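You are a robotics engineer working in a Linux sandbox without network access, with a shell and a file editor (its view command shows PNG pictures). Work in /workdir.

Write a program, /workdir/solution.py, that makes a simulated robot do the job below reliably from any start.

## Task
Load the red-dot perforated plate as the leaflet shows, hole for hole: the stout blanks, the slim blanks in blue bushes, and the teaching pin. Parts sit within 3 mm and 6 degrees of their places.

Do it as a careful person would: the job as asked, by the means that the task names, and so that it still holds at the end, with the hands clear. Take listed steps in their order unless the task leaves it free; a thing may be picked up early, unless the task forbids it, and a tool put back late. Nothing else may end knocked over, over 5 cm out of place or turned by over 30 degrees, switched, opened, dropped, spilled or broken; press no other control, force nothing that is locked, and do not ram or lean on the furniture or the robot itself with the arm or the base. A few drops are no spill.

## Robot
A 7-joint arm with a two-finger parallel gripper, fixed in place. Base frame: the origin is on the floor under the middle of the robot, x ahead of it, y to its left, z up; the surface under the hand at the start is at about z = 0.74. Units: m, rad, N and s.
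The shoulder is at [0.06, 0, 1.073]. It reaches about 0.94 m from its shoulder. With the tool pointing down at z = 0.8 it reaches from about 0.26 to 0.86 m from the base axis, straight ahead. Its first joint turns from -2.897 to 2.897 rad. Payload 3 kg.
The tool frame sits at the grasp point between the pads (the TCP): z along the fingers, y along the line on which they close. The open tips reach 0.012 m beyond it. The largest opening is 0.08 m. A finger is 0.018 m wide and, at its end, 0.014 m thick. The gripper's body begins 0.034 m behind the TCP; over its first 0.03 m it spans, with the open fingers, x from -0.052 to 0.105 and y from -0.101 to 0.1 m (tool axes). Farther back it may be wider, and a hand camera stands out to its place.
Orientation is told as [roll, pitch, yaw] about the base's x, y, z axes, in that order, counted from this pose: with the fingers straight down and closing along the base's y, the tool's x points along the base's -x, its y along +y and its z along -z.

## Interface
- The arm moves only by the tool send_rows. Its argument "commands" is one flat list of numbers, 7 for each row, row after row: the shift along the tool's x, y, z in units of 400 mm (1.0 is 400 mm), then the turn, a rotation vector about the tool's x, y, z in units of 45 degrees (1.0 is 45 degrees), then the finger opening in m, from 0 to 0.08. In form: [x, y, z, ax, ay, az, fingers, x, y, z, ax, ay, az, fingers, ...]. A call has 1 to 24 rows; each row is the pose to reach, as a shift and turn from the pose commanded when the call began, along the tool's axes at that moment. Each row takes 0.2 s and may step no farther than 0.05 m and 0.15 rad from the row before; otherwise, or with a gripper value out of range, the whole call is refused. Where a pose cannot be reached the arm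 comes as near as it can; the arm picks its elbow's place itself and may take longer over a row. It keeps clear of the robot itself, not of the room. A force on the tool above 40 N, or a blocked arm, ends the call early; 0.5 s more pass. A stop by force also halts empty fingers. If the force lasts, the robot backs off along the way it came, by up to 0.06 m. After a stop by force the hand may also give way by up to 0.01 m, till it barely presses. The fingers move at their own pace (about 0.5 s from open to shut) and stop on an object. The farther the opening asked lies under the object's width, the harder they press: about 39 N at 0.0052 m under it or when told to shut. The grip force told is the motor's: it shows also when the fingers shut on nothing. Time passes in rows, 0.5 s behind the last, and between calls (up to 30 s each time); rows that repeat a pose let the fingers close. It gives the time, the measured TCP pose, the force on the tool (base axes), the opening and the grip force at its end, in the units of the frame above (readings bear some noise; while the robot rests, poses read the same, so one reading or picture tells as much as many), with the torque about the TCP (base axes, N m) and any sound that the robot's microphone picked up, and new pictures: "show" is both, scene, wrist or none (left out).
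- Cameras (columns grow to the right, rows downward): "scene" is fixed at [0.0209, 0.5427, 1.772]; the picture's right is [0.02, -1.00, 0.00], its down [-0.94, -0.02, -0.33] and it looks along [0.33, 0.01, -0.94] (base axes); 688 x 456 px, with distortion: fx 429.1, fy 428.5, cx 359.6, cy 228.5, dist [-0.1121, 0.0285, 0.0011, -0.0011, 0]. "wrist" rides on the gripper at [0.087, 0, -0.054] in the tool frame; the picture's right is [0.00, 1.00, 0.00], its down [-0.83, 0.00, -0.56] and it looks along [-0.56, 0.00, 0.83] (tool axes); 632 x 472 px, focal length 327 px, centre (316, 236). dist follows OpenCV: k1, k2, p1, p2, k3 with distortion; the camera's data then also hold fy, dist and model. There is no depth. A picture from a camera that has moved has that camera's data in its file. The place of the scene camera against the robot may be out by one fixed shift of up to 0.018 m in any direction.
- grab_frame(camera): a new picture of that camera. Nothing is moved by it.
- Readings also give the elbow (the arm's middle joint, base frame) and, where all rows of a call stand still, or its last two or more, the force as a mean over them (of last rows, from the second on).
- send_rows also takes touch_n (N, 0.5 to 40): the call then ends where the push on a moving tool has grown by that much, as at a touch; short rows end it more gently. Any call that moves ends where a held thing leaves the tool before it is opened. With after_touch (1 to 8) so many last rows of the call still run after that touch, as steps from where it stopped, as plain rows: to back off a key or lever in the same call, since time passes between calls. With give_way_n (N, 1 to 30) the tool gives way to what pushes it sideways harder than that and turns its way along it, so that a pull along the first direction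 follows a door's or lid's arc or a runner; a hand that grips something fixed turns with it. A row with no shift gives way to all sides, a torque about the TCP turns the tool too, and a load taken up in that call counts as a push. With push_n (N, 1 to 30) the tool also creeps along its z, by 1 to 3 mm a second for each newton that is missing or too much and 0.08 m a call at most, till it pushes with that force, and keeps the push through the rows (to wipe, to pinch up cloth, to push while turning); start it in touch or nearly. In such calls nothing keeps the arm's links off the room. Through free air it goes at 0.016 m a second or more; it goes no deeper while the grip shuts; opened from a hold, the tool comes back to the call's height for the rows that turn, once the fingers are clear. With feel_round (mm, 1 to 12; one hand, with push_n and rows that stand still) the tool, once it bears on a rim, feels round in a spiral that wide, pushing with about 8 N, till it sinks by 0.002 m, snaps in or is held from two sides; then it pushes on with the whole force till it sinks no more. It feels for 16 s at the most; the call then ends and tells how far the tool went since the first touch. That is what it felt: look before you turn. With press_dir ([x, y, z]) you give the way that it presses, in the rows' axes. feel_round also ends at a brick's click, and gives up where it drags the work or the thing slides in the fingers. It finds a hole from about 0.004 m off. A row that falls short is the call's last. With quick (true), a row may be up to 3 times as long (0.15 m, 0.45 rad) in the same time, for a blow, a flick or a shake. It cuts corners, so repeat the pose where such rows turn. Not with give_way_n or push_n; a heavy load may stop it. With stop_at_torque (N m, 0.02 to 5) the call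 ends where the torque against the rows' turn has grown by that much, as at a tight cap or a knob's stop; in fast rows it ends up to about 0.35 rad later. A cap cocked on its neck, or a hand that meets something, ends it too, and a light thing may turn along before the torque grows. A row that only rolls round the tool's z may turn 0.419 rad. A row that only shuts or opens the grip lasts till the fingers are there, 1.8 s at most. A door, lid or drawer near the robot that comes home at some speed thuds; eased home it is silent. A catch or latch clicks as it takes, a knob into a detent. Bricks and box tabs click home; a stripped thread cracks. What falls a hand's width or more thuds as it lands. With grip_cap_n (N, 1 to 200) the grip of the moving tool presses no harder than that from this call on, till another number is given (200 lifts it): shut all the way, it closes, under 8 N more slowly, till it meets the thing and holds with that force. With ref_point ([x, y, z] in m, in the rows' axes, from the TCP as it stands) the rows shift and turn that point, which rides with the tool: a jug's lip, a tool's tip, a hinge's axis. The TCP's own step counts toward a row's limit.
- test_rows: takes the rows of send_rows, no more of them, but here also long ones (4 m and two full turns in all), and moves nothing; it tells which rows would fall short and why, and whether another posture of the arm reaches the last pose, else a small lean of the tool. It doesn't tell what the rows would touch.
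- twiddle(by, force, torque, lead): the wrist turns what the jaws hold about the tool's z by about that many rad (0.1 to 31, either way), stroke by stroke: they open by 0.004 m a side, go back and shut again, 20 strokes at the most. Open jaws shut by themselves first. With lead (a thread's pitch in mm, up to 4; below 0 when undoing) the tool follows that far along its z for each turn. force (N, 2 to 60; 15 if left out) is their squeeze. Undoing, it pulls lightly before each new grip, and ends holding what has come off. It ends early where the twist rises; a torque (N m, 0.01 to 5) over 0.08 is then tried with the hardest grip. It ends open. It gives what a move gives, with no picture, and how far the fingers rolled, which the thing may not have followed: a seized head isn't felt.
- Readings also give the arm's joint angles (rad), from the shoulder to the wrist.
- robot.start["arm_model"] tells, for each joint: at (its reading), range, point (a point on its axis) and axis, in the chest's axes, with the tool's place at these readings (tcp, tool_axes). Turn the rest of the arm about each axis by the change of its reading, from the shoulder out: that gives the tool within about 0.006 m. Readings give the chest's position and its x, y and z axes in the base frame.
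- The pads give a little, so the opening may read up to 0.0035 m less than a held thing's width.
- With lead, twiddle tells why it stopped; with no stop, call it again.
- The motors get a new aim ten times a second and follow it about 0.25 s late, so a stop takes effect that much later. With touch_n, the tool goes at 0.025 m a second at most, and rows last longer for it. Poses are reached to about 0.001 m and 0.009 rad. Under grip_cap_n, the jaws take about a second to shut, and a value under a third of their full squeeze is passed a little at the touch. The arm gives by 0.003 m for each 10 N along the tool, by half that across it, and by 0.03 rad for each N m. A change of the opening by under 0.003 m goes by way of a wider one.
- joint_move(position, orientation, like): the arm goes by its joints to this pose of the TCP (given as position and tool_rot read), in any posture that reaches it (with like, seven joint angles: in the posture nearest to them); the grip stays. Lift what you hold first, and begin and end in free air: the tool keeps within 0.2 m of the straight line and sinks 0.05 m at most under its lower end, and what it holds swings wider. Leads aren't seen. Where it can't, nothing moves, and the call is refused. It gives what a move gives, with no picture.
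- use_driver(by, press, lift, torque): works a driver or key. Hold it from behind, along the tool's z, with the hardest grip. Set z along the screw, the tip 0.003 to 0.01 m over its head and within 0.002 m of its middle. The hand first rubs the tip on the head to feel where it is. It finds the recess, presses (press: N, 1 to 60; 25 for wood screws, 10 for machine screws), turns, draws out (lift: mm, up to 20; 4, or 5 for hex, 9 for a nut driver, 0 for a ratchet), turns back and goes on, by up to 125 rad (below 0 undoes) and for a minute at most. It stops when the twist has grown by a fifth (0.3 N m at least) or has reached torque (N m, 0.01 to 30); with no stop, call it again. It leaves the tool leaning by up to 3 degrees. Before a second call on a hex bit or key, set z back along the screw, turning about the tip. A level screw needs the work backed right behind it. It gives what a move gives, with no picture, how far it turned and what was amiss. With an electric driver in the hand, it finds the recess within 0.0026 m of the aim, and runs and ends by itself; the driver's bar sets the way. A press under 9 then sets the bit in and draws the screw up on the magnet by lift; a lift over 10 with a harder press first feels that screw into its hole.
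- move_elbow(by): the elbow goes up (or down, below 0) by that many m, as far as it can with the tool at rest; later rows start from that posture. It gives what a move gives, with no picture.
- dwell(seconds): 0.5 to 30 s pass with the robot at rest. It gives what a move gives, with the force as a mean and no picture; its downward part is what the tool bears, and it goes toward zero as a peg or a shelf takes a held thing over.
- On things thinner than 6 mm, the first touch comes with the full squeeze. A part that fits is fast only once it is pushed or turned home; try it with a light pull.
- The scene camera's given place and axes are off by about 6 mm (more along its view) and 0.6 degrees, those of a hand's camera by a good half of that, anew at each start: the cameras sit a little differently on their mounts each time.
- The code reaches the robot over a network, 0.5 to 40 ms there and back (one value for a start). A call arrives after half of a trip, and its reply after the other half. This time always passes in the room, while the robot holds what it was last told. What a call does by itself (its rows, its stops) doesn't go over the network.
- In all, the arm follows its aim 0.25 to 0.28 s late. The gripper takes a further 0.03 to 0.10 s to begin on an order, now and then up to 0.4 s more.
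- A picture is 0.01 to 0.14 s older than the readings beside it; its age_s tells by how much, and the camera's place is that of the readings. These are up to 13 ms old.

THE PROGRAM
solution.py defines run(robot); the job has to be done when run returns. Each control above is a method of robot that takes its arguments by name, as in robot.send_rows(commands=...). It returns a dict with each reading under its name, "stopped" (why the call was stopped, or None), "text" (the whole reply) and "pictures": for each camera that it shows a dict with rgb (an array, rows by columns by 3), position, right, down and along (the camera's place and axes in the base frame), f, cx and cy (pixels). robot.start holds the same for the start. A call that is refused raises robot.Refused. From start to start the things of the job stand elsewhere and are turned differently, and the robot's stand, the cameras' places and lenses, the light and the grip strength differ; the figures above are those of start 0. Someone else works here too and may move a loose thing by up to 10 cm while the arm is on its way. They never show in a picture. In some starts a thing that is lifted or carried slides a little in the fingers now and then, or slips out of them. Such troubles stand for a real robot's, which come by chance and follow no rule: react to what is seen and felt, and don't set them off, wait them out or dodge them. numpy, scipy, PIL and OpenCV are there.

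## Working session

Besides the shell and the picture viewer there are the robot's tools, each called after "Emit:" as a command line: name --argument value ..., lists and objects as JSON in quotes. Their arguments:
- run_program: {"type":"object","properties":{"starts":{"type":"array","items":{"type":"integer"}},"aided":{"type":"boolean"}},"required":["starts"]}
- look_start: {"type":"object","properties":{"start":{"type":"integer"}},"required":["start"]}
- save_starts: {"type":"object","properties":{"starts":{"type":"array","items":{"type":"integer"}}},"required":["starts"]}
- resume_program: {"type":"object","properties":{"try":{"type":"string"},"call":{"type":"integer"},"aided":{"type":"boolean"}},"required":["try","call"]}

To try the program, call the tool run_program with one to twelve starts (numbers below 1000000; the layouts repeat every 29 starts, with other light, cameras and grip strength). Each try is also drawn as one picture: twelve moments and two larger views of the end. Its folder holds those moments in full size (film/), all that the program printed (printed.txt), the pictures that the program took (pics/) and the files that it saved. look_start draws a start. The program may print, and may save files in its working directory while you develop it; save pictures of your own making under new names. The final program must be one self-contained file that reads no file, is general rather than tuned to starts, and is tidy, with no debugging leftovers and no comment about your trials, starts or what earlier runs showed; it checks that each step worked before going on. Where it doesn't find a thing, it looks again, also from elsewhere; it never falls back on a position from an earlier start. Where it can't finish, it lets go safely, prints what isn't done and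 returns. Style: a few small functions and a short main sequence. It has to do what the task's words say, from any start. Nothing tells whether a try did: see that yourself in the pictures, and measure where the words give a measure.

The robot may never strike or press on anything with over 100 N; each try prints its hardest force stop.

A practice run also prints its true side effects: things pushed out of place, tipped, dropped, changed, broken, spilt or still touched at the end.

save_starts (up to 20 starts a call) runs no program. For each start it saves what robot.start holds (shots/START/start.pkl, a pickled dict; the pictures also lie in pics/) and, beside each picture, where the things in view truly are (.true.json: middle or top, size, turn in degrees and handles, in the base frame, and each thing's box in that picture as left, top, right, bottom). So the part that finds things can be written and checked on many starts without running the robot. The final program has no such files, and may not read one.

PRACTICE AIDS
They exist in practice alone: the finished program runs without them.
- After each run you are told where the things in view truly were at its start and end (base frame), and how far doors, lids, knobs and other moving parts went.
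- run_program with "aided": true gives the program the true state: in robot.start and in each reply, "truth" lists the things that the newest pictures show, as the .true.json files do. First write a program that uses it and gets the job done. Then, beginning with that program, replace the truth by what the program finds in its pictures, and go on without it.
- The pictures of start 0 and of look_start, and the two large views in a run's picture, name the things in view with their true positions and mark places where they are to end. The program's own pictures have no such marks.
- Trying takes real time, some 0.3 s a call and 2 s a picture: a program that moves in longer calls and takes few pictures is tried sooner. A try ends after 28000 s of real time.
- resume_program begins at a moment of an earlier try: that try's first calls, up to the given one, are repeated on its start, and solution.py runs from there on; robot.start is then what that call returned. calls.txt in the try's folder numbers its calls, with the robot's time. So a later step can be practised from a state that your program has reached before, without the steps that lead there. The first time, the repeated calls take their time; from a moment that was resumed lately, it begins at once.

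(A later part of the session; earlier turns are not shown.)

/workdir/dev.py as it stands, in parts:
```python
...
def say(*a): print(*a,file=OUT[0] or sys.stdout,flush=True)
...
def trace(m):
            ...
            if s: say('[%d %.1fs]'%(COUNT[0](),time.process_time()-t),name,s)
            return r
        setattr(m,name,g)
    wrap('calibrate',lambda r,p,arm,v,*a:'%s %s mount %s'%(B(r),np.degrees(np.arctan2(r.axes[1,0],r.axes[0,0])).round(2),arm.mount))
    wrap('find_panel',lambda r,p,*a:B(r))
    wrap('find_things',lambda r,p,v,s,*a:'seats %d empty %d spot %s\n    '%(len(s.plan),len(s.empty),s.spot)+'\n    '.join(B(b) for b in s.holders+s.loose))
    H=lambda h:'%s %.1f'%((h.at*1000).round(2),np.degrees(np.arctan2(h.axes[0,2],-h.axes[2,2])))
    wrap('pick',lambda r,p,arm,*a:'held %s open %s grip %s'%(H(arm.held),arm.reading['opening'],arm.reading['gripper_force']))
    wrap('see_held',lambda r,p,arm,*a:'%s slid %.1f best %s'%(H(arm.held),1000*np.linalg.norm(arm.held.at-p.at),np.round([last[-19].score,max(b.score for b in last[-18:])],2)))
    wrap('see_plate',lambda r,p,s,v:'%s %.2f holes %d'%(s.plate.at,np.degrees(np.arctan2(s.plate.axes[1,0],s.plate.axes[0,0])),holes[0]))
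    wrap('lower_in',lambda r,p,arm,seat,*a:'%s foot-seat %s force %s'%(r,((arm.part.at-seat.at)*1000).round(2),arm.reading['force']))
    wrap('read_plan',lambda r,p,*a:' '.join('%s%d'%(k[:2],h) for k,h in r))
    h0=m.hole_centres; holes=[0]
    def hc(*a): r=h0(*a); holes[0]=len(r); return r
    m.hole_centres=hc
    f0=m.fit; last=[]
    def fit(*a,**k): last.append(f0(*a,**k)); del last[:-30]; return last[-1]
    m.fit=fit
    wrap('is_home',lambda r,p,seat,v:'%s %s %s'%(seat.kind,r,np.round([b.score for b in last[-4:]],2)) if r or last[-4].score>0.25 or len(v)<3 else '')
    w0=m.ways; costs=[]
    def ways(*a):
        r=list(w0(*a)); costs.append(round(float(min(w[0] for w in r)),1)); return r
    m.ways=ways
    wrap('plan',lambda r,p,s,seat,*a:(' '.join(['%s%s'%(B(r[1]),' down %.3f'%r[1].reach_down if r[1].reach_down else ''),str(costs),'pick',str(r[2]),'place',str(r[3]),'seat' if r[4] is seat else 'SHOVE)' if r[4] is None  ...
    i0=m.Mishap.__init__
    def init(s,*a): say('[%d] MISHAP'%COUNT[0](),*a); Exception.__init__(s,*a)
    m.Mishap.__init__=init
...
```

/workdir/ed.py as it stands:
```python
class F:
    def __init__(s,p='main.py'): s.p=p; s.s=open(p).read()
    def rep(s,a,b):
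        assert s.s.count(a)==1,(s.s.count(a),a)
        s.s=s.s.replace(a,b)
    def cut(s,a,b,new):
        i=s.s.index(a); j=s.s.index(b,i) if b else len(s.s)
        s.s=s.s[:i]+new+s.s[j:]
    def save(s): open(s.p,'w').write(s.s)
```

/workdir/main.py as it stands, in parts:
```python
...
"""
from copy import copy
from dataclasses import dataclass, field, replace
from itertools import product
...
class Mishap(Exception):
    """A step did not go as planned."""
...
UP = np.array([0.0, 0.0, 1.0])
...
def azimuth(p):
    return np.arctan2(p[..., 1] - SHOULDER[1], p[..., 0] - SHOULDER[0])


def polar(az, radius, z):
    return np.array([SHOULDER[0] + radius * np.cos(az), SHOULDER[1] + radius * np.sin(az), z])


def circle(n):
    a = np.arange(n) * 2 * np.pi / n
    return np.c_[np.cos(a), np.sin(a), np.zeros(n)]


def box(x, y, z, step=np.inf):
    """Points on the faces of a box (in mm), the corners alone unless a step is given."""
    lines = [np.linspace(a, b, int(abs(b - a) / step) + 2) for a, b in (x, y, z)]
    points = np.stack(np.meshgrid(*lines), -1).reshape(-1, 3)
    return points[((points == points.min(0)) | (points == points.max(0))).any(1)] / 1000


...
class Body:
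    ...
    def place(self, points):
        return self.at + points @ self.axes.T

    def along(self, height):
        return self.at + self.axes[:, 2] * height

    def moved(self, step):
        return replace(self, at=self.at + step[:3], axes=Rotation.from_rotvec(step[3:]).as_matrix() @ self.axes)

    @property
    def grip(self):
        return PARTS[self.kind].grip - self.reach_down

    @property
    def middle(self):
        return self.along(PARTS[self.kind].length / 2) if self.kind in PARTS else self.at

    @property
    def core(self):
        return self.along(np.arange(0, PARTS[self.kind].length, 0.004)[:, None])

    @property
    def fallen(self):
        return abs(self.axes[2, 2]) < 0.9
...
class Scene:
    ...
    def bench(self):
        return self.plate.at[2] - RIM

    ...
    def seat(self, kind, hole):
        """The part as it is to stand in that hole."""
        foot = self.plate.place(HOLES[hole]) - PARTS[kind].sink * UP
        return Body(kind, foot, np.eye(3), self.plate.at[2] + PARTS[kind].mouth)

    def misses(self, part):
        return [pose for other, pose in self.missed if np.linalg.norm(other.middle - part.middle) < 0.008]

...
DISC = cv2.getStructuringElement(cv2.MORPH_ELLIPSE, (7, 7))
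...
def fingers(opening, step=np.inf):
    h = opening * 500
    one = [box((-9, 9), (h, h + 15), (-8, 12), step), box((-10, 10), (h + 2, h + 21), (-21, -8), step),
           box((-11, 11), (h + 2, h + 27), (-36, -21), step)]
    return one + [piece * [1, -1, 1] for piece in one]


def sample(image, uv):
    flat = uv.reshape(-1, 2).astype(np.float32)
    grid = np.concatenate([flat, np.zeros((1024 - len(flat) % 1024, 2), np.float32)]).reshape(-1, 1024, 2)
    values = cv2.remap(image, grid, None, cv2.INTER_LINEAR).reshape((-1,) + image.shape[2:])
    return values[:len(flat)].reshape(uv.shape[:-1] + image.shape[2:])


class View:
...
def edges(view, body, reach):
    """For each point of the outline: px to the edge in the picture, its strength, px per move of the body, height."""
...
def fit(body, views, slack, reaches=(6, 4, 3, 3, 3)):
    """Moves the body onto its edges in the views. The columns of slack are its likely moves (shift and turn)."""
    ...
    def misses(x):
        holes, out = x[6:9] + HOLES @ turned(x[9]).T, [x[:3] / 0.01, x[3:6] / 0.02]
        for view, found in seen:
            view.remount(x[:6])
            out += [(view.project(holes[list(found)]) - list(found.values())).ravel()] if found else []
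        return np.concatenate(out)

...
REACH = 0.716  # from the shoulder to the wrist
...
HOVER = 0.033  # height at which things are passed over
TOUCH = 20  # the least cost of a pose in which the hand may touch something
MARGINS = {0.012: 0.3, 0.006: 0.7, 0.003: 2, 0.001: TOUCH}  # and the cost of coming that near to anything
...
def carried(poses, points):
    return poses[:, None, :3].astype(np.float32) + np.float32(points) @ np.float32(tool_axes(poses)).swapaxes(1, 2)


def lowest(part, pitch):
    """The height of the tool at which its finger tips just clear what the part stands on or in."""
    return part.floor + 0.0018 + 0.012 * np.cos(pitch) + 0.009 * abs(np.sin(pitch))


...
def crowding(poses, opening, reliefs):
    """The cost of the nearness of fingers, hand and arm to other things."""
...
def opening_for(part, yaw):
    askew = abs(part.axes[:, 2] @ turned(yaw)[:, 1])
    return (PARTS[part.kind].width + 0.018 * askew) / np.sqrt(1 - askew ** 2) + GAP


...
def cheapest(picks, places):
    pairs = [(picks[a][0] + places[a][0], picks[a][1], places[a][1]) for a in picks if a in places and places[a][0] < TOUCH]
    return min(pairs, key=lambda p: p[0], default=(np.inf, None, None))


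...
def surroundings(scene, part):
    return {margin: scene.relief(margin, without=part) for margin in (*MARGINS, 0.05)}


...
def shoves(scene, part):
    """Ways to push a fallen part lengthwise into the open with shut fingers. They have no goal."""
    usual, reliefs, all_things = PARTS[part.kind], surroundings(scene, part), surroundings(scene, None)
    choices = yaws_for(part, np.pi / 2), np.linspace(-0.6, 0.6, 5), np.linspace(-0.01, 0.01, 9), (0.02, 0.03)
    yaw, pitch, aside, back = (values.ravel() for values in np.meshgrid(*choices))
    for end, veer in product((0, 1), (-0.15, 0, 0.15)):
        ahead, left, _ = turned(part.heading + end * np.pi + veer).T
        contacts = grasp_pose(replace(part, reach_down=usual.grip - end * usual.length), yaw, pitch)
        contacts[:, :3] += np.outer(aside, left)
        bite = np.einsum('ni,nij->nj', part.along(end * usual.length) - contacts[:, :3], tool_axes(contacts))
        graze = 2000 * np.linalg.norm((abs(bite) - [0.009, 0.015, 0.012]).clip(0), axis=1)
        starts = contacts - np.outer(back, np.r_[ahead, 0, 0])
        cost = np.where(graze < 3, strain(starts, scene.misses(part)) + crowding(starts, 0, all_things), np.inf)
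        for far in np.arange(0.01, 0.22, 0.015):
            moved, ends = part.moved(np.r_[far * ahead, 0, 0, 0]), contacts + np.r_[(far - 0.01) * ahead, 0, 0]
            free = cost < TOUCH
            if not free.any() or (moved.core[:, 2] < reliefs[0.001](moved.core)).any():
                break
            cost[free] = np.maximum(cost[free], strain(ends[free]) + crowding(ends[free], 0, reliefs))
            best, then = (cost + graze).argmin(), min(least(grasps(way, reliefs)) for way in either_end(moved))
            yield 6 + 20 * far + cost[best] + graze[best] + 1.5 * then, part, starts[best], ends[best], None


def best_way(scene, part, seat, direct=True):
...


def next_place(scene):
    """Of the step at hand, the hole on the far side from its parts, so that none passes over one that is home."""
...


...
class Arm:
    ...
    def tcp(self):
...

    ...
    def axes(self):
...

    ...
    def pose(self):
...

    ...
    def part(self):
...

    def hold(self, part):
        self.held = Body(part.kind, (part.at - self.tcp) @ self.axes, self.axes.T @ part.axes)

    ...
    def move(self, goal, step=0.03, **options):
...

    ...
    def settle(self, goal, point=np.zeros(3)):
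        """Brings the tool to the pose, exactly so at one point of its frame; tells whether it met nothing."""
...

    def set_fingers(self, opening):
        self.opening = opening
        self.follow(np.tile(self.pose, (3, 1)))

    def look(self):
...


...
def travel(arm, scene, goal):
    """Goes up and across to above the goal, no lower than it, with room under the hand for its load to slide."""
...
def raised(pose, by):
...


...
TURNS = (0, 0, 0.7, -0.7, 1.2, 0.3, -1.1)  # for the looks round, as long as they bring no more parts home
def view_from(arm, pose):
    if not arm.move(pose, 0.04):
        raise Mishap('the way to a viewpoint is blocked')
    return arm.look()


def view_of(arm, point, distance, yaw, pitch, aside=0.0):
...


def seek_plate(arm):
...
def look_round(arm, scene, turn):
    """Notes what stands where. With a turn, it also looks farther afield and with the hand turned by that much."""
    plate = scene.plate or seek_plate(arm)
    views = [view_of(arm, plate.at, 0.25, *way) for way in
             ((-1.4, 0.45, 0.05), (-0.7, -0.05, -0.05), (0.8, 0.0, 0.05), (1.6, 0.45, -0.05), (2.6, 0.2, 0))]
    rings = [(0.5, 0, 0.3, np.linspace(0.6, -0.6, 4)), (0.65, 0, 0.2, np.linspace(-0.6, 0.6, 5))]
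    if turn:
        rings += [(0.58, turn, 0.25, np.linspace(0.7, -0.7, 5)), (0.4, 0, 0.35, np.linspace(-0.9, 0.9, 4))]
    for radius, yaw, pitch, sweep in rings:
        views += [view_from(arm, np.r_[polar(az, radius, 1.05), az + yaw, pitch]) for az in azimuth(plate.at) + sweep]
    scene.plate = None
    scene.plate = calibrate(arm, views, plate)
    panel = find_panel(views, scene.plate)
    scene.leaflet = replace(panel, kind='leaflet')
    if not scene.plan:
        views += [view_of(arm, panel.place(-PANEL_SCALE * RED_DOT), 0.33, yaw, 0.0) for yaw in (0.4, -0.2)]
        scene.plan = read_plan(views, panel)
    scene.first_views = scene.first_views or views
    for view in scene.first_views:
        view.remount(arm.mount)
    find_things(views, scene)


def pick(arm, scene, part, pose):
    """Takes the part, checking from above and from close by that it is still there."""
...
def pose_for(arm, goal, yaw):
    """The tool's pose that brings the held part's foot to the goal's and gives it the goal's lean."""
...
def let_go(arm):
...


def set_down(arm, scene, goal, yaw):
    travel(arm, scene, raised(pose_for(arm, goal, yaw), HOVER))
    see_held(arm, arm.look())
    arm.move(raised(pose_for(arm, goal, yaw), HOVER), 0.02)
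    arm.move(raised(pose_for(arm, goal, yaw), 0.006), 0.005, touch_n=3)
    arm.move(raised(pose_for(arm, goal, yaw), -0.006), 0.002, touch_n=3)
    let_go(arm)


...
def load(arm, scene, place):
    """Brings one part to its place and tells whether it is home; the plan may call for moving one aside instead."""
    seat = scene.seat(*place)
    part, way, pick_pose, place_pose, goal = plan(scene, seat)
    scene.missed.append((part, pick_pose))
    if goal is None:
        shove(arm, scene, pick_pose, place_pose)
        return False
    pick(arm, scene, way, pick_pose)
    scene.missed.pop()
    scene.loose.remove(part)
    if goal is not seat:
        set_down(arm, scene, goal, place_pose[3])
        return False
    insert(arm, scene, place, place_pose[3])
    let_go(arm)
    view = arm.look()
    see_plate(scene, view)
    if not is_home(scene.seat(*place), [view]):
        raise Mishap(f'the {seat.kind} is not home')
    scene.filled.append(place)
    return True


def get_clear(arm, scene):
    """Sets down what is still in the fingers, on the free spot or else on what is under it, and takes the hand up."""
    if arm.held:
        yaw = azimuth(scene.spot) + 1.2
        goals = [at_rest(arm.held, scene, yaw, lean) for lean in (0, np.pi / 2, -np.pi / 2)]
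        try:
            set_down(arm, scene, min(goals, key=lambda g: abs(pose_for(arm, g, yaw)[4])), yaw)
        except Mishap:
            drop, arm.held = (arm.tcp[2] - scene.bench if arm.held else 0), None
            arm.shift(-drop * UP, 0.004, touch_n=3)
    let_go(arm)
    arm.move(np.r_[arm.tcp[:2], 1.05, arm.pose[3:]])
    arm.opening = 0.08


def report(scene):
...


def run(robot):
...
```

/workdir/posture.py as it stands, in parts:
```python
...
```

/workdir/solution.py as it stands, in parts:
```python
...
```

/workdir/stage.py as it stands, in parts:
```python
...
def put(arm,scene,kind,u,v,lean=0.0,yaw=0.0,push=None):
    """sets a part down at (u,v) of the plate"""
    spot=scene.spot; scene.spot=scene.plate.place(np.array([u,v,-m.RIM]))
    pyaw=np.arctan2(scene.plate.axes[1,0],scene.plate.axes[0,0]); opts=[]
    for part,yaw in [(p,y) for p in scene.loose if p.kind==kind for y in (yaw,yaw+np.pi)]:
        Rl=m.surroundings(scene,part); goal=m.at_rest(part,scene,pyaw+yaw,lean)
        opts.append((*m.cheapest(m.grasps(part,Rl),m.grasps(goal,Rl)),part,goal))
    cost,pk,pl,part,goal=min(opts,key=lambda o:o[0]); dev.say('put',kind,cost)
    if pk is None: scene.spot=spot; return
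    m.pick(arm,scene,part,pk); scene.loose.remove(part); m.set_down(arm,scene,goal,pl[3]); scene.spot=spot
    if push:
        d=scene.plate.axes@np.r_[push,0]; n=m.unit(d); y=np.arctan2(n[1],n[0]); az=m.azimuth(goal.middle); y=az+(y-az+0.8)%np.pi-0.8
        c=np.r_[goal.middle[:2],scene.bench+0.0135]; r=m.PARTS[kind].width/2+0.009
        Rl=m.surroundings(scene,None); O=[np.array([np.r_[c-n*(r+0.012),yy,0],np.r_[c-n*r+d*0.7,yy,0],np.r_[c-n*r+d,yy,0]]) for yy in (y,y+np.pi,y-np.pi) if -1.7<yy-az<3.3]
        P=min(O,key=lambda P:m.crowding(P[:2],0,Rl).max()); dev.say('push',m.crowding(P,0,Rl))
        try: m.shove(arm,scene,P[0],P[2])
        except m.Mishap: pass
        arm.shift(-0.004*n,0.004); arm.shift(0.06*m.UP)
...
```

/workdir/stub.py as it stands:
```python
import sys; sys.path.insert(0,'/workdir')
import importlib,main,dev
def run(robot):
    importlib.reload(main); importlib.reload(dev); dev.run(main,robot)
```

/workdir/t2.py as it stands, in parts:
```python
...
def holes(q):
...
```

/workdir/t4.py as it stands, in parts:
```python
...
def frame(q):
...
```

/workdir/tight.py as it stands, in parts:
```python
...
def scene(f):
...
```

```bash
cd /workdir; python - <<'E'
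from ed import F
f=F()
f.rep('''    def hold(self, part):
''','''    @property
    def wound_up(self):
        """Whether the elbow has wandered far to one side, where the first joint would soon be at its end."""
        return abs(self.reading['joint angles'][0] - azimuth(self.tcp)) > 1.4

    def hold(self, part):
''')
f.rep('''    def set_fingers(self, opening):
''','''    def rise(self):
        return self.move(np.r_[self.tcp[:2], LOFT, self.pose[3:]])

    def unwind(self):
        """Takes the empty hand up, and there brings the arm back to its plain posture."""
        self.rise()
        az = float(azimuth(self.tcp))
        if self.tcp[2] > LOFT - 0.1:
            with suppress(self.robot.Refused):
                self.reading = self.robot.joint_move(position=polar(az, 0.55, LOFT + 0.05).tolist(),
                                                     orientation=[0, 0, az], like=[az, 0, 0, 2, 0, 1.2, 0])
                self.yaw = az

    def set_fingers(self, opening):
''')
f.rep('''from copy import copy
''','''from contextlib import suppress
from copy import copy
''')
f.rep('''TOUCH = 20 ''','''LOFT = 1.05  # height at which the hand is clear of everything
TOUCH = 20 ''')
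f.rep('''    if not arm.move(pose, 0.04):
        raise Mishap('the way to a viewpoint is blocked')
    return arm.look()
''','''    if arm.wound_up or not arm.move(pose, 0.04):
        arm.unwind()
        arm.move(pose, 0.04)
    return arm.look()
''')
f.rep("polar(az, radius, 1.05)","polar(az, radius, LOFT)")
f.rep("    arm.move(np.r_[arm.tcp[:2], 1.05, arm.pose[3:]])\n","    arm.rise()\n")
f.rep('''    arm.move(raised(pose_for(arm, goal, yaw), HOVER), 0.02)
    arm.move(raised(pose_for(arm, goal, yaw), 0.006), 0.005, touch_n=3)
    arm.move(raised(pose_for(arm, goal, yaw), -0.006), 0.002, touch_n=3)
''','''    pose = pose_for(arm, goal, yaw)
    tips_down = lowest(goal, pose[4]) + 0.0015 - pose[2]
    arm.move(raised(pose, HOVER), 0.02)
    arm.move(raised(pose, max(tips_down, 0) + 0.006), 0.005, touch_n=3)
    arm.move(raised(pose, max(tips_down, -0.006)), 0.002, touch_n=3)
''')
f.rep("        contacts[:, :3] += np.outer(aside, left)\n","        contacts[:, :3] += np.outer(aside, left) + 0.0015 * UP\n")
f.rep('''    scene.missed.append((part, pick_pose))
''','''    scene.missed.append((part, pick_pose))
    if arm.wound_up:
        arm.unwind()
''')
f.save()
f=F('stage.py'); f.rep("scene.bench+0.0135","scene.bench+0.015"); f.save()
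f=F('dev.py'); f.rep("np.round([last[-19].score,max(b.score for b in last[-18:])],2)","np.round([last[-37].score,max(b.score for b in last[-36:])],2)"); f.rep("del last[:-30]","del last[:-50]")
f.rep("    i0=m.Mishap.__init__\n","    u0=m.Arm.unwind\n    def unwind(s): say('[%d] UNWIND'%COUNT[0](),s.reading['joint angles']); u0(s); say('   ->',s.reading['joint angles'])\n    if not hasattr(m.Arm,'_u'): m.Arm._u=1; m.Arm.unwind=unwind\n    i0=m.Mishap.__init__\n"); f.save()
E
python - <<'E'
import pickle,glob,numpy as np
d=[]
for p in sorted(glob.glob('/workdir/shots/*/start.pkl')):
    s=pickle.load(open(p,'rb')); P=s['position']; d.append((round(s['joint angles'][0]-np.arctan2(P[1],P[0]-0.06),2),p.split('/')[-2],np.round(P,2).tolist(),s['tool_rot']))
print(len(d)); print(*sorted(d)[:4],*sorted(d)[-4:],sep='\n')
E
python -c "import numpy as np; print(len(np.arange(0.003, 0.028, 0.003)))"; cp stage.py solution.py; python -m py_compile main.py solution.py dev.py
```

```text
33
(np.float64(-1.13), '0', [-0.08, 0.48, 1.07], [0.0, 0.0, 0.0])
(np.float64(-0.53), '11', [0.06, 0.49, 1.04], [0.0, 0.0, 0.0])
(np.float64(-0.38), '14', [0.07, 0.45, 1.07], [0.0, 0.0, 0.0])
(np.float64(-0.02), '12', [0.46, 0.17, 1.02], [0.0, 0.0, 0.002])
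(np.float64(0.87), '4', [0.38, -0.31, 1.07], [0.0, 0.0, 0.0])
(np.float64(0.88), '15', [0.44, -0.26, 1.08], [0.0, 0.0, 0.0])
(np.float64(0.9), '5', [0.48, -0.23, 1.04], [0.0, 0.0, 0.0])
(np.float64(0.91), '9', [0.43, -0.27, 1.05], [0.0, 0.0, 0.002])
9
```

Emit:
run_program --starts '[4,7]'

```text
start 4: the program ran to its end; ended at 1376 s after 678 calls; force stops 0; side effects: none; picture: runs/032_start4/film.png
truly, at the start (base frame, m): stout carbide blank middle [0.622, 0.242, 0.796], turned 120.0 degrees; stout carbide blank middle [0.644, 0.204, 0.796], turned 120.0 degrees; stout carbide blank middle [0.665, 0.165, 0.796], turned 120.0 degrees; teaching pin middle [0.791, 0.118, 0.781], turned 115.0 degrees; reducing bush middle [0.654, -0.261, 0.756], turned -149.0 degrees; slim carbide blank middle [0.571, -0.261, 0.786], turned 79.0 degrees; reducing bush middle [0.768, -0.211, 0.756], turned 145.0 degrees; slim carbide blank middle [0.562, -0.304, 0.786], turned 79.0 degrees; reducing bush middle [0.725, -0.252, 0.756], turned -92.0 degrees; slim carbide blank middle [0.554, -0.347, 0.786], turned 79.0 degrees; reducing bush middle [0.736, -0.305, 0.756], turned -37.0 degrees; slim carbide blank middle [0.545, -0.391, 0.786], turned 79.0 degrees; wide blank holder middle [0.532, -0.321, 0.755], turned -101.0 degrees
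truly, at the end (base frame, m): stout carbide blank middle [0.713, -0.02, 0.805], turned 51.0 degrees; stout carbide blank middle [0.714, -0.066, 0.805], turned 106.0 degrees; stout carbide blank middle [0.713, -0.113, 0.805], turned 66.0 degrees; teaching pin middle [0.596, -0.112, 0.796], turned 100.0 degrees; reducing bush middle [0.643, -0.044, 0.775], turned 128.0 degrees; slim carbide blank middle [0.643, -0.135, 0.795], turned 70.0 degrees; reducing bush middle [0.643, 0.003, 0.775], turned 157.0 degrees; slim carbide blank middle [0.643, -0.089, 0.795], turned 101.0 degrees; reducing bush middle [0.643, -0.089, 0.775], turned -73.0 degrees; slim carbide blank middle [0.643, 0.003, 0.795], turned -36.0 degrees; reducing bush middle [0.643, -0.135, 0.775], turned -4.0 degrees; slim carbide blank middle [0.643, -0.044, 0.795], turned 46.0 degrees; narrow blank holder middle [0.633, 0.223, 0.755], turned -60.0 degrees; box of nitrile gloves middle [0.955, 0.375, 0.773], turned -86.0 degrees
The plate is loaded.

start 7: the program ran to its end; ended at 1164 s after 579 calls; force stops 0; side effects: none; picture: runs/032_start7/film.png
truly, at the start (base frame, m): stout carbide blank middle [0.732, 0.365, 0.796], turned 61.0 degrees; stout carbide blank middle [0.711, 0.326, 0.796], turned 61.0 degrees; stout carbide blank middle [0.69, 0.288, 0.796], turned 61.0 degrees; teaching pin middle [0.675, 0.351, 0.781], turned 160.0 degrees; reducing bush middle [0.834, -0.222, 0.756], turned 160.0 degrees; slim carbide blank middle [0.717, -0.142, 0.786], turned 68.0 degrees; reducing bush middle [0.51, 0.104, 0.756], turned 68.0 degrees; slim carbide blank middle [0.7, -0.183, 0.786], turned 68.0 degrees; reducing bush middle [0.538, -0.233, 0.756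], turned 152.0 degrees; slim carbide blank middle [0.684, -0.224, 0.786], turned 68.0 degrees; reducing bush middle [0.776, -0.101, 0.756], turned -70.0 degrees; slim carbide blank middle [0.667, -0.264, 0.786], turned 68.0 degrees; red-dot perforated plate middle [0.655, 0.085, 0.767], turned -90.0 degrees; wide blank holder middle [0.667, -0.193, 0.755], turned -112.0 degrees
truly, at the end (base frame, m): stout carbide blank middle [0.714, 0.131, 0.805], turned 44.0 degrees; stout carbide blank middle [0.714, 0.085, 0.805], turned 42.0 degrees; stout carbide blank middle [0.714, 0.039, 0.805], turned 41.0 degrees; teaching pin middle [0.597, 0.039, 0.796], turned 70.0 degrees; reducing bush middle [0.643, 0.063, 0.775], turned 101.0 degrees; slim carbide blank middle [0.642, 0.154, 0.795], turned 66.0 degrees; reducing bush middle [0.643, 0.016, 0.775], turned -144.0 degrees; slim carbide blank middle [0.644, 0.107, 0.795], turned 55.0 degrees; reducing bush middle [0.644, 0.107, 0.775], turned 117.0 degrees; slim carbide blank middle [0.643, 0.063, 0.795], turned 83.0 degrees; reducing bush middle [0.643, 0.154, 0.775], turned -62.0 degrees; slim carbide blank middle [0.643, 0.016, 0.795], turned 82.0 degrees; narrow blank holder middle [0.722, 0.346, 0.755], turned -119.0 degrees
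Looking again: the bush is no longer where it was.
The plate is loaded.
```

```bash
cd /workdir; for s in 4 7; do echo == $s; grep -v -e see_plate -e is_home -e lower_in -e see_held -e calibrate -e find_panel -e '^    ' -e ' pick held' runs/032_start$s/trace.txt | cut -c1-260; done; python posture.py runs/032*
```

```text
== 4
[34 0.0s] read_plan st36 st38 st40 bu14 bu16 bu18 bu20 sl14 sl16 sl18 sl20 pi5
[34 33.9s] find_things seats 12 empty 12 spot [0.4652 0.1586 0.7394]
put stout 3.4165751385682404
push [0. 0. 0.]
put slim 3.5621880357176914
push [0.4628 0.     0.5487]
   stop@85 stopped in row 11: the force on the tool changed by as much as was asked; the commanded po [0.3, -0.1, 0.6]
[85] MISHAP the hand met something while it pushed a part into the open
put slim 5.249203766302891
push [0.     0.     1.7876]
[127] UNWIND [-2.454, 0.314, 1.876, 2.218, -0.346, 1.047, -0.195]
   -> [-0.935, -0.012, 0.293, 2.007, -0.003, 1.148, 0.0]
[157 57.2s] find_things seats 12 empty 12 spot [0.4269 0.3387 0.7401]
[157 8.7s] plan slim(0.5560 0.0639 0.7438 ax 1.00 -0.00 0.01 s0.70) [57.2, 49.5] pick [0.666  0.0713 0.7551 1.5703 0.    ] place [0.606  0.0714 0.7551 1.5703 0.    ] SHOVE)
[195 67.3s] find_things seats 12 empty 12 spot [0.427  0.3386 0.7398]
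[195 7.3s] plan slim(0.5913 0.0640 0.7440 ax -1.00 0.00 -0.00 s0.69) [57.4, 5.6] pick [0.5271 0.0642 0.7562 3.1388 0.7   ] place [ 0.426   0.335   0.804   1.2952 -0.8727] slim(0.4270 0.3386 0.7398 ax 0.00 0.00 1.00 s0.69)
   stop@212 stopped in row 6: the force on the tool changed by as much as was asked; the commanded pos [-0.5, -1.1, 0.1]
[219] UNWIND [1.684, -0.787, -1.845, 2.077, -0.387, 0.981, 1.548]
   -> [-0.115, -0.014, -0.042, 2.011, -0.002, 1.145, -0.002]
[265 107.1s] find_things seats 12 empty 12 spot [0.4653 0.1588 0.7403]
[265 8.9s] plan stout(0.5530 -0.1160 0.7473 ax 0.00 1.00 0.00 s0.89) [57.7] pick [ 0.5454 -0.146   0.7553 -0.0021  0.    ] place [ 0.5457 -0.011   0.7553 -0.0021  0.    ] SHOVE)
[320 113.1s] find_things seats 12 empty 12 spot [0.4432 0.1966 0.7399]
[320 3.6s] plan stout(0.6657 0.1653 0.7454 ax -0.00 0.00 1.00 s0.72) [5.4, 0.0] pick [0.6657 0.1653 0.8314 1.3165 0.0001] place [ 0.7136 -0.1115  0.8409  0.3811  0.    ] seat
[345 3.4s] plan stout(0.6436 0.2034 0.7459 ax 0.00 0.00 1.00 s0.74) [4.8, 0.0] pick [0.6436 0.2035 0.8319 0.9854 0.0001] place [ 0.7133 -0.0652  0.8409  0.7506  0.    ] seat
[365 2.9s] plan stout(0.5523 0.0023 0.7468 ax 0.01 1.00 0.01 s0.83) [3.9] pick [0.5532 0.0861 0.7564 1.5603 0.6041] place [ 0.7107 -0.016   0.8388 -0.8793 -0.9599] seat
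   stop@385 stopped in row 4: the force on the tool changed by as much as was asked; the commanded pos [0.0, 1.1, -0.5]
[389 1.5s] plan bush(0.7676 -0.2112 0.7402 ax -0.00 0.00 1.00 s0.86) [0.0] pick [ 0.7676 -0.2112  0.7727 -0.04   -0.    ] place [0.6431 0.004  0.7937 0.1568 0.    ] seat
[412 1.7s] plan bush(0.6539 -0.2610 0.7399 ax -0.00 0.00 1.00 s0.86) [0.6] pick [ 0.6539 -0.261   0.7724  0.8359  0.    ] place [ 0.6433 -0.042   0.7937 -0.5218  0.    ] seat
   stop@431 stopped in row 3: the force on the tool changed by as much as was asked; the commanded pos [-1.0, 0.1, 0.5]
   stop@432 stopped in row 4: it sank and bears again, or is held from two sides; the commanded pose i [-0.1, 1.1, 0.1]
[435 1.5s] plan bush(0.7254 -0.2526 0.7403 ax -0.00 0.00 1.00 s0.86) [0.5] pick [ 0.7254 -0.2526  0.7728  0.1872  0.    ] place [ 0.6435 -0.0879  0.7937  0.5005  0.    ] seat
[462 1.6s] plan bush(0.7365 -0.3053 0.7401 ax -0.00 0.00 1.00 s0.86) [0.0] pick [ 0.7365 -0.3053  0.7726  0.2261 -0.0001] place [ 0.6433 -0.1343  0.7937  0.8236  0.    ] seat
   stop@484 stopped in row 4: the force on the tool changed by as much as was asked; the commanded pos [0.1, -0.4, -0.3]
   stop@485 stopped in row 4: it sank and bears again, or is held from two sides; the commanded pose i [-2.0, -2.1, 2.2]
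[488 1.1s] plan slim(0.5711 -0.2616 0.7458 ax -0.00 -0.00 1.00 s0.71) [0.0] pick [ 0.5711 -0.2616  0.8118  0.4769 -0.    ] place [ 0.6429 -0.1357  0.8209  0.3213  0.    ] seat
[515 1.0s] plan slim(0.5626 -0.3046 0.7459 ax -0.00 0.00 1.00 s0.71) [0.0] pick [ 0.5626 -0.3046  0.8119  0.1051 -0.    ] place [ 0.643  -0.0898  0.8209  0.4972  0.    ] seat
[536 7.7s] plan slim(0.4276 0.3370 0.7397 ax -0.00 -0.00 1.00 s0.72) [59.0, 0.0] pick [ 0.4276  0.337   0.8057  1.292  -0.0002] place [ 0.643  -0.0437  0.8209 -0.1248  0.    ] seat
[557 6.1s] plan slim(0.4736 -0.3506 0.7441 ax 0.20 0.98 -0.01 s0.73) [58.6, inf] pick [ 0.458  -0.3781  0.7549 -0.1966  0.    ] place [ 0.4814 -0.2604  0.7549 -0.1966  0.    ] SHOVE)
[597 48.0s] find_things seats 12 empty 2 spot [0.4653 0.1572 0.74  ]
[597 1.6s] plan slim(0.4928 -0.2491 0.7422 ax 0.22 0.97 0.01 s0.78) [5.0] pick [ 0.507  -0.1869  0.7564  1.3456  0.5959] place [ 0.6409  0.0053  0.8188 -0.8462 -0.9599] seat
   stop@615 stopped in row 4: the force on the tool changed by as much as was asked; the commanded pos [0.4, -0.6, 1.3]
[627 1.0s] plan pin(0.7913 0.1180 0.7402 ax -0.00 -0.00 1.00 s0.87) [0.0] pick [ 0.7913  0.118   0.8012  0.6099 -0.0001] place [ 0.5968 -0.1128  0.816   0.3429  0.    ] seat
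[627] UNWIND [1.44, 1.213, -1.107, 2.304, 0.934, 0.079, 0.691]
   -> [0.237, -0.017, -0.22, 2.012, -0.003, 1.14, 0.0]
[678 9.9s] find_things seats 12 empty 0 spot [0.4712 0.1556 0.7398]
== 7
[34 0.0s] read_plan st36 st38 st40 bu14 bu16 bu18 bu20 sl14 sl16 sl18 sl20 pi5
[34 34.6s] find_things seats 12 empty 12 spot [0.4589 0.3031 0.7404]
put bush 3.1217642747093652
push [0. 0. 0.]
put pin 7.043697491640673
push [0. 0. 0.]
[118 40.0s] find_things seats 12 empty 12 spot [0.4589 0.3029 0.7399]
[118 3.9s] plan bush(0.5470 0.0511 0.7467 ax 0.02 -0.99 0.14 s0.89) [55.6] pick [0.5387 0.0809 0.7549 0.0246 0.    ] place [ 0.5413 -0.0241  0.7549  0.0246  0.    ] SHOVE)
[157 32.6s] find_things seats 12 empty 12 spot [0.459  0.3031 0.74  ]
[157 0.8s] plan stout(0.6894 0.2879 0.7463 ax -0.00 0.00 1.00 s0.80) [0.0] pick [0.6894 0.2879 0.8323 0.979  0.0001] place [0.7133 0.0389 0.841  0.6095 0.    ] seat
[176 0.7s] plan stout(0.7107 0.3264 0.7461 ax 0.00 -0.00 1.00 s0.78) [0.0] pick [ 0.7107  0.3264  0.8321  1.0149 -0.    ] place [0.7129 0.0851 0.841  0.6796 0.    ] seat
[197 0.6s] plan stout(0.7322 0.3647 0.7460 ax 0.00 0.00 1.00 s0.74) [0.0] pick [0.7322 0.3647 0.832  1.0471 0.    ] place [0.7133 0.1309 0.841  0.7478 0.    ] seat
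[219 1.6s] plan bush(0.7762 -0.1015 0.7401 ax -0.00 0.00 1.00 s0.90) [3.4, 0.0] pick [ 0.7762 -0.1015  0.7726  0.0093 -0.0001] place [0.6428 0.1541 0.7938 0.2085 0.    ] seat
[242 1.6s] plan bush(0.5373 -0.2328 0.7400 ax -0.00 0.00 1.00 s0.88) [4.6, 0.5] pick [ 0.5373 -0.2328  0.7725  0.0961  0.    ] place [ 0.6431  0.1081  0.7938 -0.4667  0.    ] seat
[263 1.6s] plan bush(0.8334 -0.2223 0.7403 ax -0.00 0.00 1.00 s0.91) [4.6, 0.8] pick [ 0.8318 -0.2228  0.7725  0.2701 -0.3491] place [ 0.6419  0.0607  0.7962  0.8559 -0.3491] seat
[268] MISHAP the bush is no longer where it was
[298 46.8s] find_things seats 12 empty 7 spot [0.4571 0.3032 0.7404]
[298 1.3s] plan bush(0.8346 -0.3103 0.7466 ax -0.10 0.98 0.16 s0.91) [4.5, 4.0] pick [ 0.8316 -0.28    0.7568  1.6711  0.7135] place [ 0.6405  0.0603  0.7972  0.5559 -0.6981] seat
[323 0.6s] plan bush(0.5486 -0.0351 0.7468 ax 0.05 -0.99 0.16 s0.89) [3.6] pick [ 0.55   -0.0645  0.7566  1.6185 -0.4532] place [ 0.6441  0.012   0.7964 -1.3226  0.9599] seat
   stop@344 stopped in row 3: the force on the tool changed by as much as was asked; the commanded pos [-0.2, -0.6, 1.5]
   stop@345 stopped in row 4: it sank and bears again, or is held from two sides; the commanded pose i [-0.9, 0.4, -0.2]
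[348 0.9s] plan slim(0.7167 -0.1421 0.7458 ax 0.00 0.00 1.00 s0.66) [0.0] pick [ 0.7167 -0.1421  0.8118  0.3369  0.0001] place [0.6435 0.1538 0.8214 0.3078 0.    ] seat
[371 1.1s] plan slim(0.7000 -0.1830 0.7460 ax -0.00 0.00 1.00 s0.69) [0.0] pick [ 0.7    -0.1829  0.812   0.3716 -0.    ] place [0.6431 0.1081 0.8214 0.1333 0.    ] seat
[394 1.0s] plan slim(0.6832 -0.2236 0.7461 ax 0.00 0.00 1.00 s0.75) [0.0] pick [ 0.6832 -0.2236  0.8121  0.2055  0.0001] place [0.6429 0.062  0.8214 0.456  0.    ] seat
[420 1.1s] plan slim(0.6667 -0.2643 0.7460 ax -0.00 0.00 1.00 s0.70) [0.0] pick [ 0.6667 -0.2643  0.812   0.2392 -0.    ] place [0.643  0.0159 0.8214 0.4773 0.    ] seat
[439 3.6s] plan pin(0.6004 -0.2103 0.7502 ax 0.37 0.93 0.00 s0.84) [58.5] pick [ 0.5822 -0.2353  0.7567 -0.384   0.    ] place [ 0.6272 -0.1241  0.7567 -0.384   0.    ] SHOVE)
[475 29.9s] find_things seats 12 empty 1 spot [0.459  0.3031 0.7402]
[475 1.9s] plan pin(0.6402 -0.1150 0.7508 ax 0.42 0.91 -0.01 s0.86) [5.8] pick [ 0.6636 -0.0641  0.7554  1.1396  0.0078] place [0.4665 0.3161 0.7553 1.0472 0.    ] pin(0.4385 0.2676 0.7503 ax 0.50 0.87 0.00 s0.86)
   stop@491 stopped in row 6: the force on the tool changed by as much as was asked; the commanded pos [0.8, 0.6, -1.2]
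[495] UNWIND [-0.892, 0.679, 1.744, 2.143, -0.705, 1.262, 0.129]
   -> [0.442, -0.012, 0.218, 2.005, 0.0, 1.15, -0.002]
[525 25.5s] find_things seats 12 empty 1 spot [ 0.4805 -0.1508  0.7401]
[525 0.5s] plan pin(0.4383 0.2674 0.7512 ax 0.50 0.87 -0.01 s0.93) [3.3] pick [0.4677 0.3189 0.7566 1.0528 0.7121] place [ 0.5931  0.0368  0.8143  0.6227 -0.8727] seat
   stop@543 stopped in row 4: the force on the tool changed by as much as was asked; the commanded pos [-0.7, -0.3, 1.7]
   stop@544 stopped in row 4: it sank and bears again, or is held from two sides; the commanded pose i [0.3, -0.1, -0.4]
[549] UNWIND [-1.833, 0.527, 1.958, 2.576, 0.817, 0.0, -1.468]
   -> [-0.159, -0.014, 0.223, 2.007, 0.003, 1.147, -0.002]
[579 12.8s] find_things seats 12 empty 0 spot [0.459 0.303 0.74 ]
runs/032_start4 499 j1 -2.45 2.18 j2 -1.5 1.29 j3 -2.17 1.88 j5 -2.62 0.97 j6 -0.46 1.49 j7 -2.62 2.09 elbow z 1.058
runs/032_start7 420 j1 -1.83 1.28 j2 -0.38 1.38 j3 -0.85 1.96 j5 -1.69 0.82 j6 -0.55 1.88 j7 -2.36 1.26 elbow z 1.059
```

```bash
cd /workdir; cp main.py tmp/main_v6b.py; awk 'length>120{print FILENAME":"NR": "length}' main.py | wc -l; awk 'length>120{print NR": "$0}' main.py; python -m pyflakes main.py 2>&1 | head; cat sm.sh sm2.sh verify.py
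```

```text
12
97: TOPS = {'narrow holder': box((-88, 88), (-33, 33), (30, 30), 1.5), 'wide holder': box((-88, 88), (-43, 43), (30, 30), 1.5),
269:         twin, uv = min(earlier, key=lambda v: np.linalg.norm(v.at - self.at)), np.float32(self.centre + 150 * circle(4)[:, :2])
274:         view.pixels = np.uint16(white + (cv2.morphologyEx(now, cv2.MORPH_OPEN, DISC) - white) * (6 * change[..., None]).clip(0, 1))
332:     return (step @ np.float32([-0.2, -0.9, 0])).clip(0) + (step @ np.float32([1.7, -3.4, 1.7])).clip(0)  # darker or less green
346:     return near @ offsets / near.sum(1), 1 - 1 / (1 + strength ** 2), np.c_[push, np.cross(arms, push)], arms @ body.axes[:, 2]
353:         miss, strength, moves, height = map(np.concatenate, zip(*[edges(v, body.moved(slack @ x), reach) for v in views]))
457:     """Which kind of part goes into which hole: a bright disc is a stout blank, a blue ring a bush, a dark disc the pin."""
620:     home, *higher = (fit(replace(seat, at=seat.along(h)), views, slack, (4, 3, 3)).score for h in (0, 0.004, 0.007, 0.01))
672:         return np.concatenate([crowding(some, opening, reliefs) for some in np.array_split(poses, len(poses) // 40 + 1)])
688:     cost = 2 * poses[:, 4] ** 2 + 0.5 * abs(poses[:, 4]) + 0.05 * (poses[:, 3] - az - 0.6) ** 2 + 30 * (span - 0.68).clip(0)
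736:     pairs = [(picks[a][0] + places[a][0], picks[a][1], places[a][1]) for a in picks if a in places and places[a][0] < TOUCH]
1111:             and arm.move(raised(start, 0.004), 0.005, touch_n=5) and arm.settle(start) and arm.move(end, 0.005, touch_n=5)):
python3.13: No module named pyflakes
#!/bin/bash
# short summary of runs
for r in "$@"; do python watch.py $r | grep -vE "gloves|marker|leaflet" | cut -c1-180; grep -E "MISHAP|False|stop@|^\[.*plan .*\)$" $r/trace.txt | sed 's/the force on the tool changed by as much as was asked; the commanded pos/touch/' | cut -c1-210 | head -${N:-25}; done
#!/bin/bash
for r in "$@"; do python verify.py $r $r 2>/dev/null | head -1 | cut -c1-300; grep -E "MISHAP|^put|^push|plan .*\)$|find_things|^    \w+\(.* ax \S+ \S+ -?0\.[0-8][0-9] s" $r/trace.txt | cut -c1-200; done
"""end state from an aided log: each part's distance from its hole (by the true plate) and tilt"""
import pickle,sys,numpy as np,main as m
for path in sys.argv[1:]:
    L=pickle.load(open(path+'/log.pkl','rb')); things=[]
    last=max(i for i,(n,k,r) in enumerate(L) if r.get('gripper_force',0)>5 and 0.004<r.get('opening',0)<0.03 and k.get('commands',[1]*7)[6]==0)
    for n,k,r in L[:last+2:-1]:
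        for t in r.get('truth') or []:
            if not any(t['name']==o['name'] and np.linalg.norm(np.subtract(t['centre'],o['centre']))<0.004 for o in things): things.append(t)
    if '-v' in path or len(sys.argv)==2: print([(t['name'],t['centre'],t['yaw']) for t in things if 'plate' in t['name']])
    pl=[l for l in open(path+'/trace.txt') if 'calibrate' in l][-1]
    at=np.array(pl.split('plate(')[1].split()[:3],float); yaw=np.radians(float(pl.split(') ')[1].split()[0]))
    H=at+m.HOLES@m.turned(yaw).T; out=[]
    for t in things:
        d=np.linalg.norm((H-t['centre'])[:,:2],axis=1)
        if d.min()<0.03 and t['name'].split()[0] in('stout','slim','reducing','teaching'): out.append((t['name'][:2],int(d.argmin()),round(d.min()*1000,1),t['centre'][2],t['tilt']))
    want={'st':([36,38,40],0.805),'re':([14,16,18,20],0.775),'sl':([14,16,18,20],0.795),'te':([5],0.796)}
    ok=len(out)==12 and all(h in want[k][0] and d<2 and abs(z-want[k][1])<0.0015 and t<4 for k,h,d,z,t in out)
    print(path,'OK' if ok else sorted(out),'max off',max(o[2] for o in out),'max tilt',max(o[4] for o in out))
```

```bash
cd /workdir; python - <<'E'
from ed import F
f=F()
f.rep('''The hand's camera is calibrated on the plate's holes. Everything else is found by fitting known outlines to its
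pictures. A pose of the tool is (x, y, z, yaw, pitch); the fingers always close along a level line.
''','''The hand's camera is calibrated on the plate's holes. Everything else is found by fitting known outlines to its
pictures. The robot looks round, loads part after part, and looks round again whenever a step fails and once all is home.
A pose of the tool is (x, y, z, yaw, pitch); the fingers always close along a level line.
'''.replace("pictures. The robot looks round, loads part after part, and looks round again whenever a step fails and once all is home.\nA pose","pictures. The robot looks round, loads part after part, and looks round again whenever a step fails and at the end.\nA pose"))
f.rep('''TOPS = {'narrow holder': box((-88, 88), (-33, 33), (30, 30), 1.5), 'wide holder': box((-88, 88), (-43, 43), (30, 30), 1.5),
        'plate': box((-93, 93), (-73, 73), (0, 0), 1.5), 'leaflet': box((-275, 144), (-22, 276), (0, 0), 1.5)}
''','')
f.rep('''PIN_TIP = lathe''','''TOPS = {  # the faces that hide other things
    'narrow holder': box((-88, 88), (-33, 33), (30, 30), 1.5),
    'wide holder': box((-88, 88), (-43, 43), (30, 30), 1.5),
    'plate': box((-93, 93), (-73, 73), (0, 0), 1.5),
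    'leaflet': box((-275, 144), (-22, 276), (0, 0), 1.5)}
PIN_TIP = lathe''')
f.rep('''        twin, uv = min(earlier, key=lambda v: np.linalg.norm(v.at - self.at)), np.float32(self.centre + 150 * circle(4)[:, :2])
''','''        twin = min(earlier, key=lambda v: np.linalg.norm(v.at - self.at))
        uv = np.float32(self.centre + 150 * circle(4)[:, :2])
''')
f.rep('''        view, white = copy(self), 160 / self.gain
        view.pixels = np.uint16(white + (cv2.morphologyEx(now, cv2.MORPH_OPEN, DISC) - white) * (6 * change[..., None]).clip(0, 1))
''','''        view, white, matt = copy(self), 160 / self.gain, cv2.morphologyEx(now, cv2.MORPH_OPEN, DISC)
        view.pixels = np.uint16(white + (matt - white) * (6 * change[..., None]).clip(0, 1))
''')
f.rep('''    return (step @ np.float32([-0.2, -0.9, 0])).clip(0) + (step @ np.float32([1.7, -3.4, 1.7])).clip(0)  # darker or less green
''','''    darker, less_green = step @ np.float32([-0.2, -0.9, 0]), step @ np.float32([1.7, -3.4, 1.7])
    return darker.clip(0) + less_green.clip(0)
''')
f.rep('''    return near @ offsets / near.sum(1), 1 - 1 / (1 + strength ** 2), np.c_[push, np.cross(arms, push)], arms @ body.axes[:, 2]
''','''    moves = np.c_[push, np.cross(arms, push)]
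    return near @ offsets / near.sum(1), 1 - 1 / (1 + strength ** 2), moves, arms @ body.axes[:, 2]
''')
f.rep('''        miss, strength, moves, height = map(np.concatenate, zip(*[edges(v, body.moved(slack @ x), reach) for v in views]))
''','''        found = [edges(view, body.moved(slack @ x), reach) for view in views]
        miss, strength, moves, height = map(np.concatenate, zip(*found))
''')
f.rep('''"""Which kind of part goes into which hole: a bright disc is a stout blank, a blue ring a bush, a dark disc the pin."""''',
      '''"""Which part goes into which hole: a bright disc is a stout blank, a blue ring a bush, a dark disc the pin."""''')
f.rep('''    home, *higher = (fit(replace(seat, at=seat.along(h)), views, slack, (4, 3, 3)).score for h in (0, 0.004, 0.007, 0.01))
''','''    guesses = [replace(seat, at=seat.along(height)) for height in (0, 0.004, 0.007, 0.01)]
    home, *higher = (fit(guess, views, slack, (4, 3, 3)).score for guess in guesses)
''')
f.rep('''        return np.concatenate([crowding(some, opening, reliefs) for some in np.array_split(poses, len(poses) // 40 + 1)])
''','''        batches = np.array_split(poses, len(poses) // 40 + 1)
        return np.concatenate([crowding(batch, opening, reliefs) for batch in batches])
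''')
f.rep('''    cost = 2 * poses[:, 4] ** 2 + 0.5 * abs(poses[:, 4]) + 0.05 * (poses[:, 3] - az - 0.6) ** 2 + 30 * (span - 0.68).clip(0)
''','''    yaw, pitch = poses[:, 3:].T
    cost = 2 * pitch ** 2 + 0.5 * abs(pitch) + 0.05 * (yaw - az - 0.6) ** 2 + 30 * (span - 0.68).clip(0)
''')
f.rep('''    return np.where((span < REACH) & (z[:, 0] * np.cos(az) + z[:, 1] * np.sin(az) < 0.45 + 0.6 * span), cost, np.inf)
''','''    outward = z[:, 0] * np.cos(az) + z[:, 1] * np.sin(az)
    return np.where((span < REACH) & (outward < 0.45 + 0.6 * span), cost, np.inf)
''')
f.rep('''def cheapest(picks, places):
    pairs = [(picks[a][0] + places[a][0], picks[a][1], places[a][1]) for a in picks if a in places and places[a][0] < TOUCH]
''','''def cheapest(picks, places):
    """The cost and both poses of the best pair of grasps that hold the part at the same angle."""
    angles = [a for a in picks if a in places and places[a][0] < TOUCH]
    pairs = [(picks[a][0] + places[a][0], picks[a][1], places[a][1]) for a in angles]
''')
f.cut('def shove(arm','def load(arm','''def descend(arm, pose):
    """Goes the last stretch down to the pose; tells whether the hand met nothing."""
    arm.settle(raised(pose, 0.04))
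    return arm.move(raised(pose, 0.004), 0.005, touch_n=5) and arm.settle(pose)


def shove(arm, scene, start, end):
    arm.opening = 0.001
    travel(arm, scene, raised(start, 0.04))
    if not (arm.move(raised(start, 0.04), 0.02, touch_n=8) and descend(arm, start) and arm.move(end, 0.005, touch_n=5)):
        raise Mishap('the hand met something while it pushed a part into the open')


''')
i=f.s.index('def descend'); j=f.s.index('def shove(arm'); d=f.s[i:j]; f.s=f.s[:i]+f.s[j:]
f.rep('def pick(arm',d+'def pick(arm')
f.rep('''    arm.settle(raised(pose, 0.04))
    if not (arm.move(raised(pose, 0.004), 0.005, touch_n=5) and arm.settle(pose)):
''','''    if not descend(arm, pose):
''')
f.cut('def run(robot)',None,'''def run(robot):
    arm, scene = Arm(robot), Scene()
    setbacks = most = 0
    while setbacks < len(TURNS):
        try:
            look_round(arm, scene, TURNS[setbacks])
            if not scene.empty:
                break
            load_all(arm, scene)
        except (Mishap, ValueError) as mishap:
            print(f'Looking again: {mishap}.')
        get_clear(arm, scene)
        setbacks, most = (0, len(scene.filled)) if len(scene.filled) > most else (setbacks + 1, most)
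    report(scene)
''')
f.rep('''def get_clear(arm''','''def load_all(arm, scene):
    """Loads the parts in their order. After one has been moved aside it has to be found anew, which ends this."""
    while scene.empty:
        if not load(arm, scene, next_place(scene)):
            break


def get_clear(arm''')
f.save()
E
awk 'length>120{print NR": "$0}' main.py; python -m py_compile main.py; python - <<'E'
import ast,re
src=open('/workdir/main.py').read(); t=ast.parse(src)
for n in ast.walk(t):
    if isinstance(n,(ast.FunctionDef,ast.ClassDef)):
        c=len(re.findall(r'\b'+n.name+r'\b',src)); L=n.end_lineno-n.lineno+1
        if c<2 or (not ast.get_docstring(n) and L>4) or (L>24 and isinstance(n,ast.FunctionDef)): print(n.name,'uses',c,'lines',L,'doc',bool(ast.get_docstring(n)))
for n in t.body:
    if isinstance(n,ast.Assign):
        for x in ast.walk(n.targets[0]):
            if isinstance(x,ast.Name) and len(re.findall(r'\b'+x.id+r'\b',src))<2: print('unused',x.id)
E
```

```text
Part uses 5 lines 8 doc False
Body uses 12 lines 36 doc False
Scene uses 2 lines 49 doc False
fingers uses 14 lines 5 doc False
sample uses 4 lines 5 doc False
calibrate uses 2 lines 29 doc True
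best_way uses 3 lines 6 doc False
Arm uses 2 lines 88 doc False
view_from uses 4 lines 5 doc False
seek_plate uses 2 lines 7 doc False
let_go uses 4 lines 5 doc False
set_down uses 3 lines 9 doc False
shove uses 2 lines 5 doc False
report uses 2 lines 5 doc False
run uses 1 lines 14 doc False
__init__ uses 2 lines 11 doc False
misses uses 8 lines 6 doc False
__init__ uses 2 lines 5 doc False
```

```bash
cd /workdir; python - <<'E'
from ed import F
f=F()
def doc(head,text,ind='    ',blank=False):
    f.rep(head+'\n',head+'\n'+ind+'"""'+text+'"""\n'+('\n' if blank else ''))
doc('class Part:','What is known of a kind of part.')
doc('class Body:','A thing at its place.')
doc('class Scene:','What the robot knows of the bench.')
doc('class Arm:','The robot, moved by poses in the base frame.',blank=True)
doc('def fingers(opening, step=np.inf):',"The pieces of both fingers, in the tool's frame.")
doc('def sample(image, uv):',"The image's values at any px.")
doc('def best_way(scene, part, seat, direct=True):','Its cost, the part, the part as it is taken, both poses, and the goal.')
doc('def view_from(arm, pose):','A picture from the pose, or from as near to it as the arm comes.')
doc('def view_of(arm, point, distance, yaw, pitch, aside=0.0):','A picture of the point; the yaw counts from the line to the shoulder.')
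doc('def seek_plate(arm):','Looks along the bench until the plate shows.')
doc('def let_go(arm):','Opens the fingers just enough and draws them off upward.')
doc('def set_down(arm, scene, goal, yaw):','Puts the held part on the bench, to be gripped anew.')
doc('def shove(arm, scene, start, end):','Pushes along the bench with shut fingers.')
doc('def carried(poses, points):',"Where points of the tool's frame are at each pose.")
doc('def surroundings(scene, part):','The reliefs of everything but the part, for each margin.')
doc('def opening_for(part, yaw):','The opening with which the fingers pass the part, even if it lies askew.')
doc('    def misses(self, part):','The poses in which this part could not be gripped.',ind='        ')
f.save()
E
awk 'length>120{print NR": "$0}' main.py; cp stub.py solution.py; python -m py_compile main.py solution.py; cp main.py tmp/main_v6c.py
```

```text
(no output)
```

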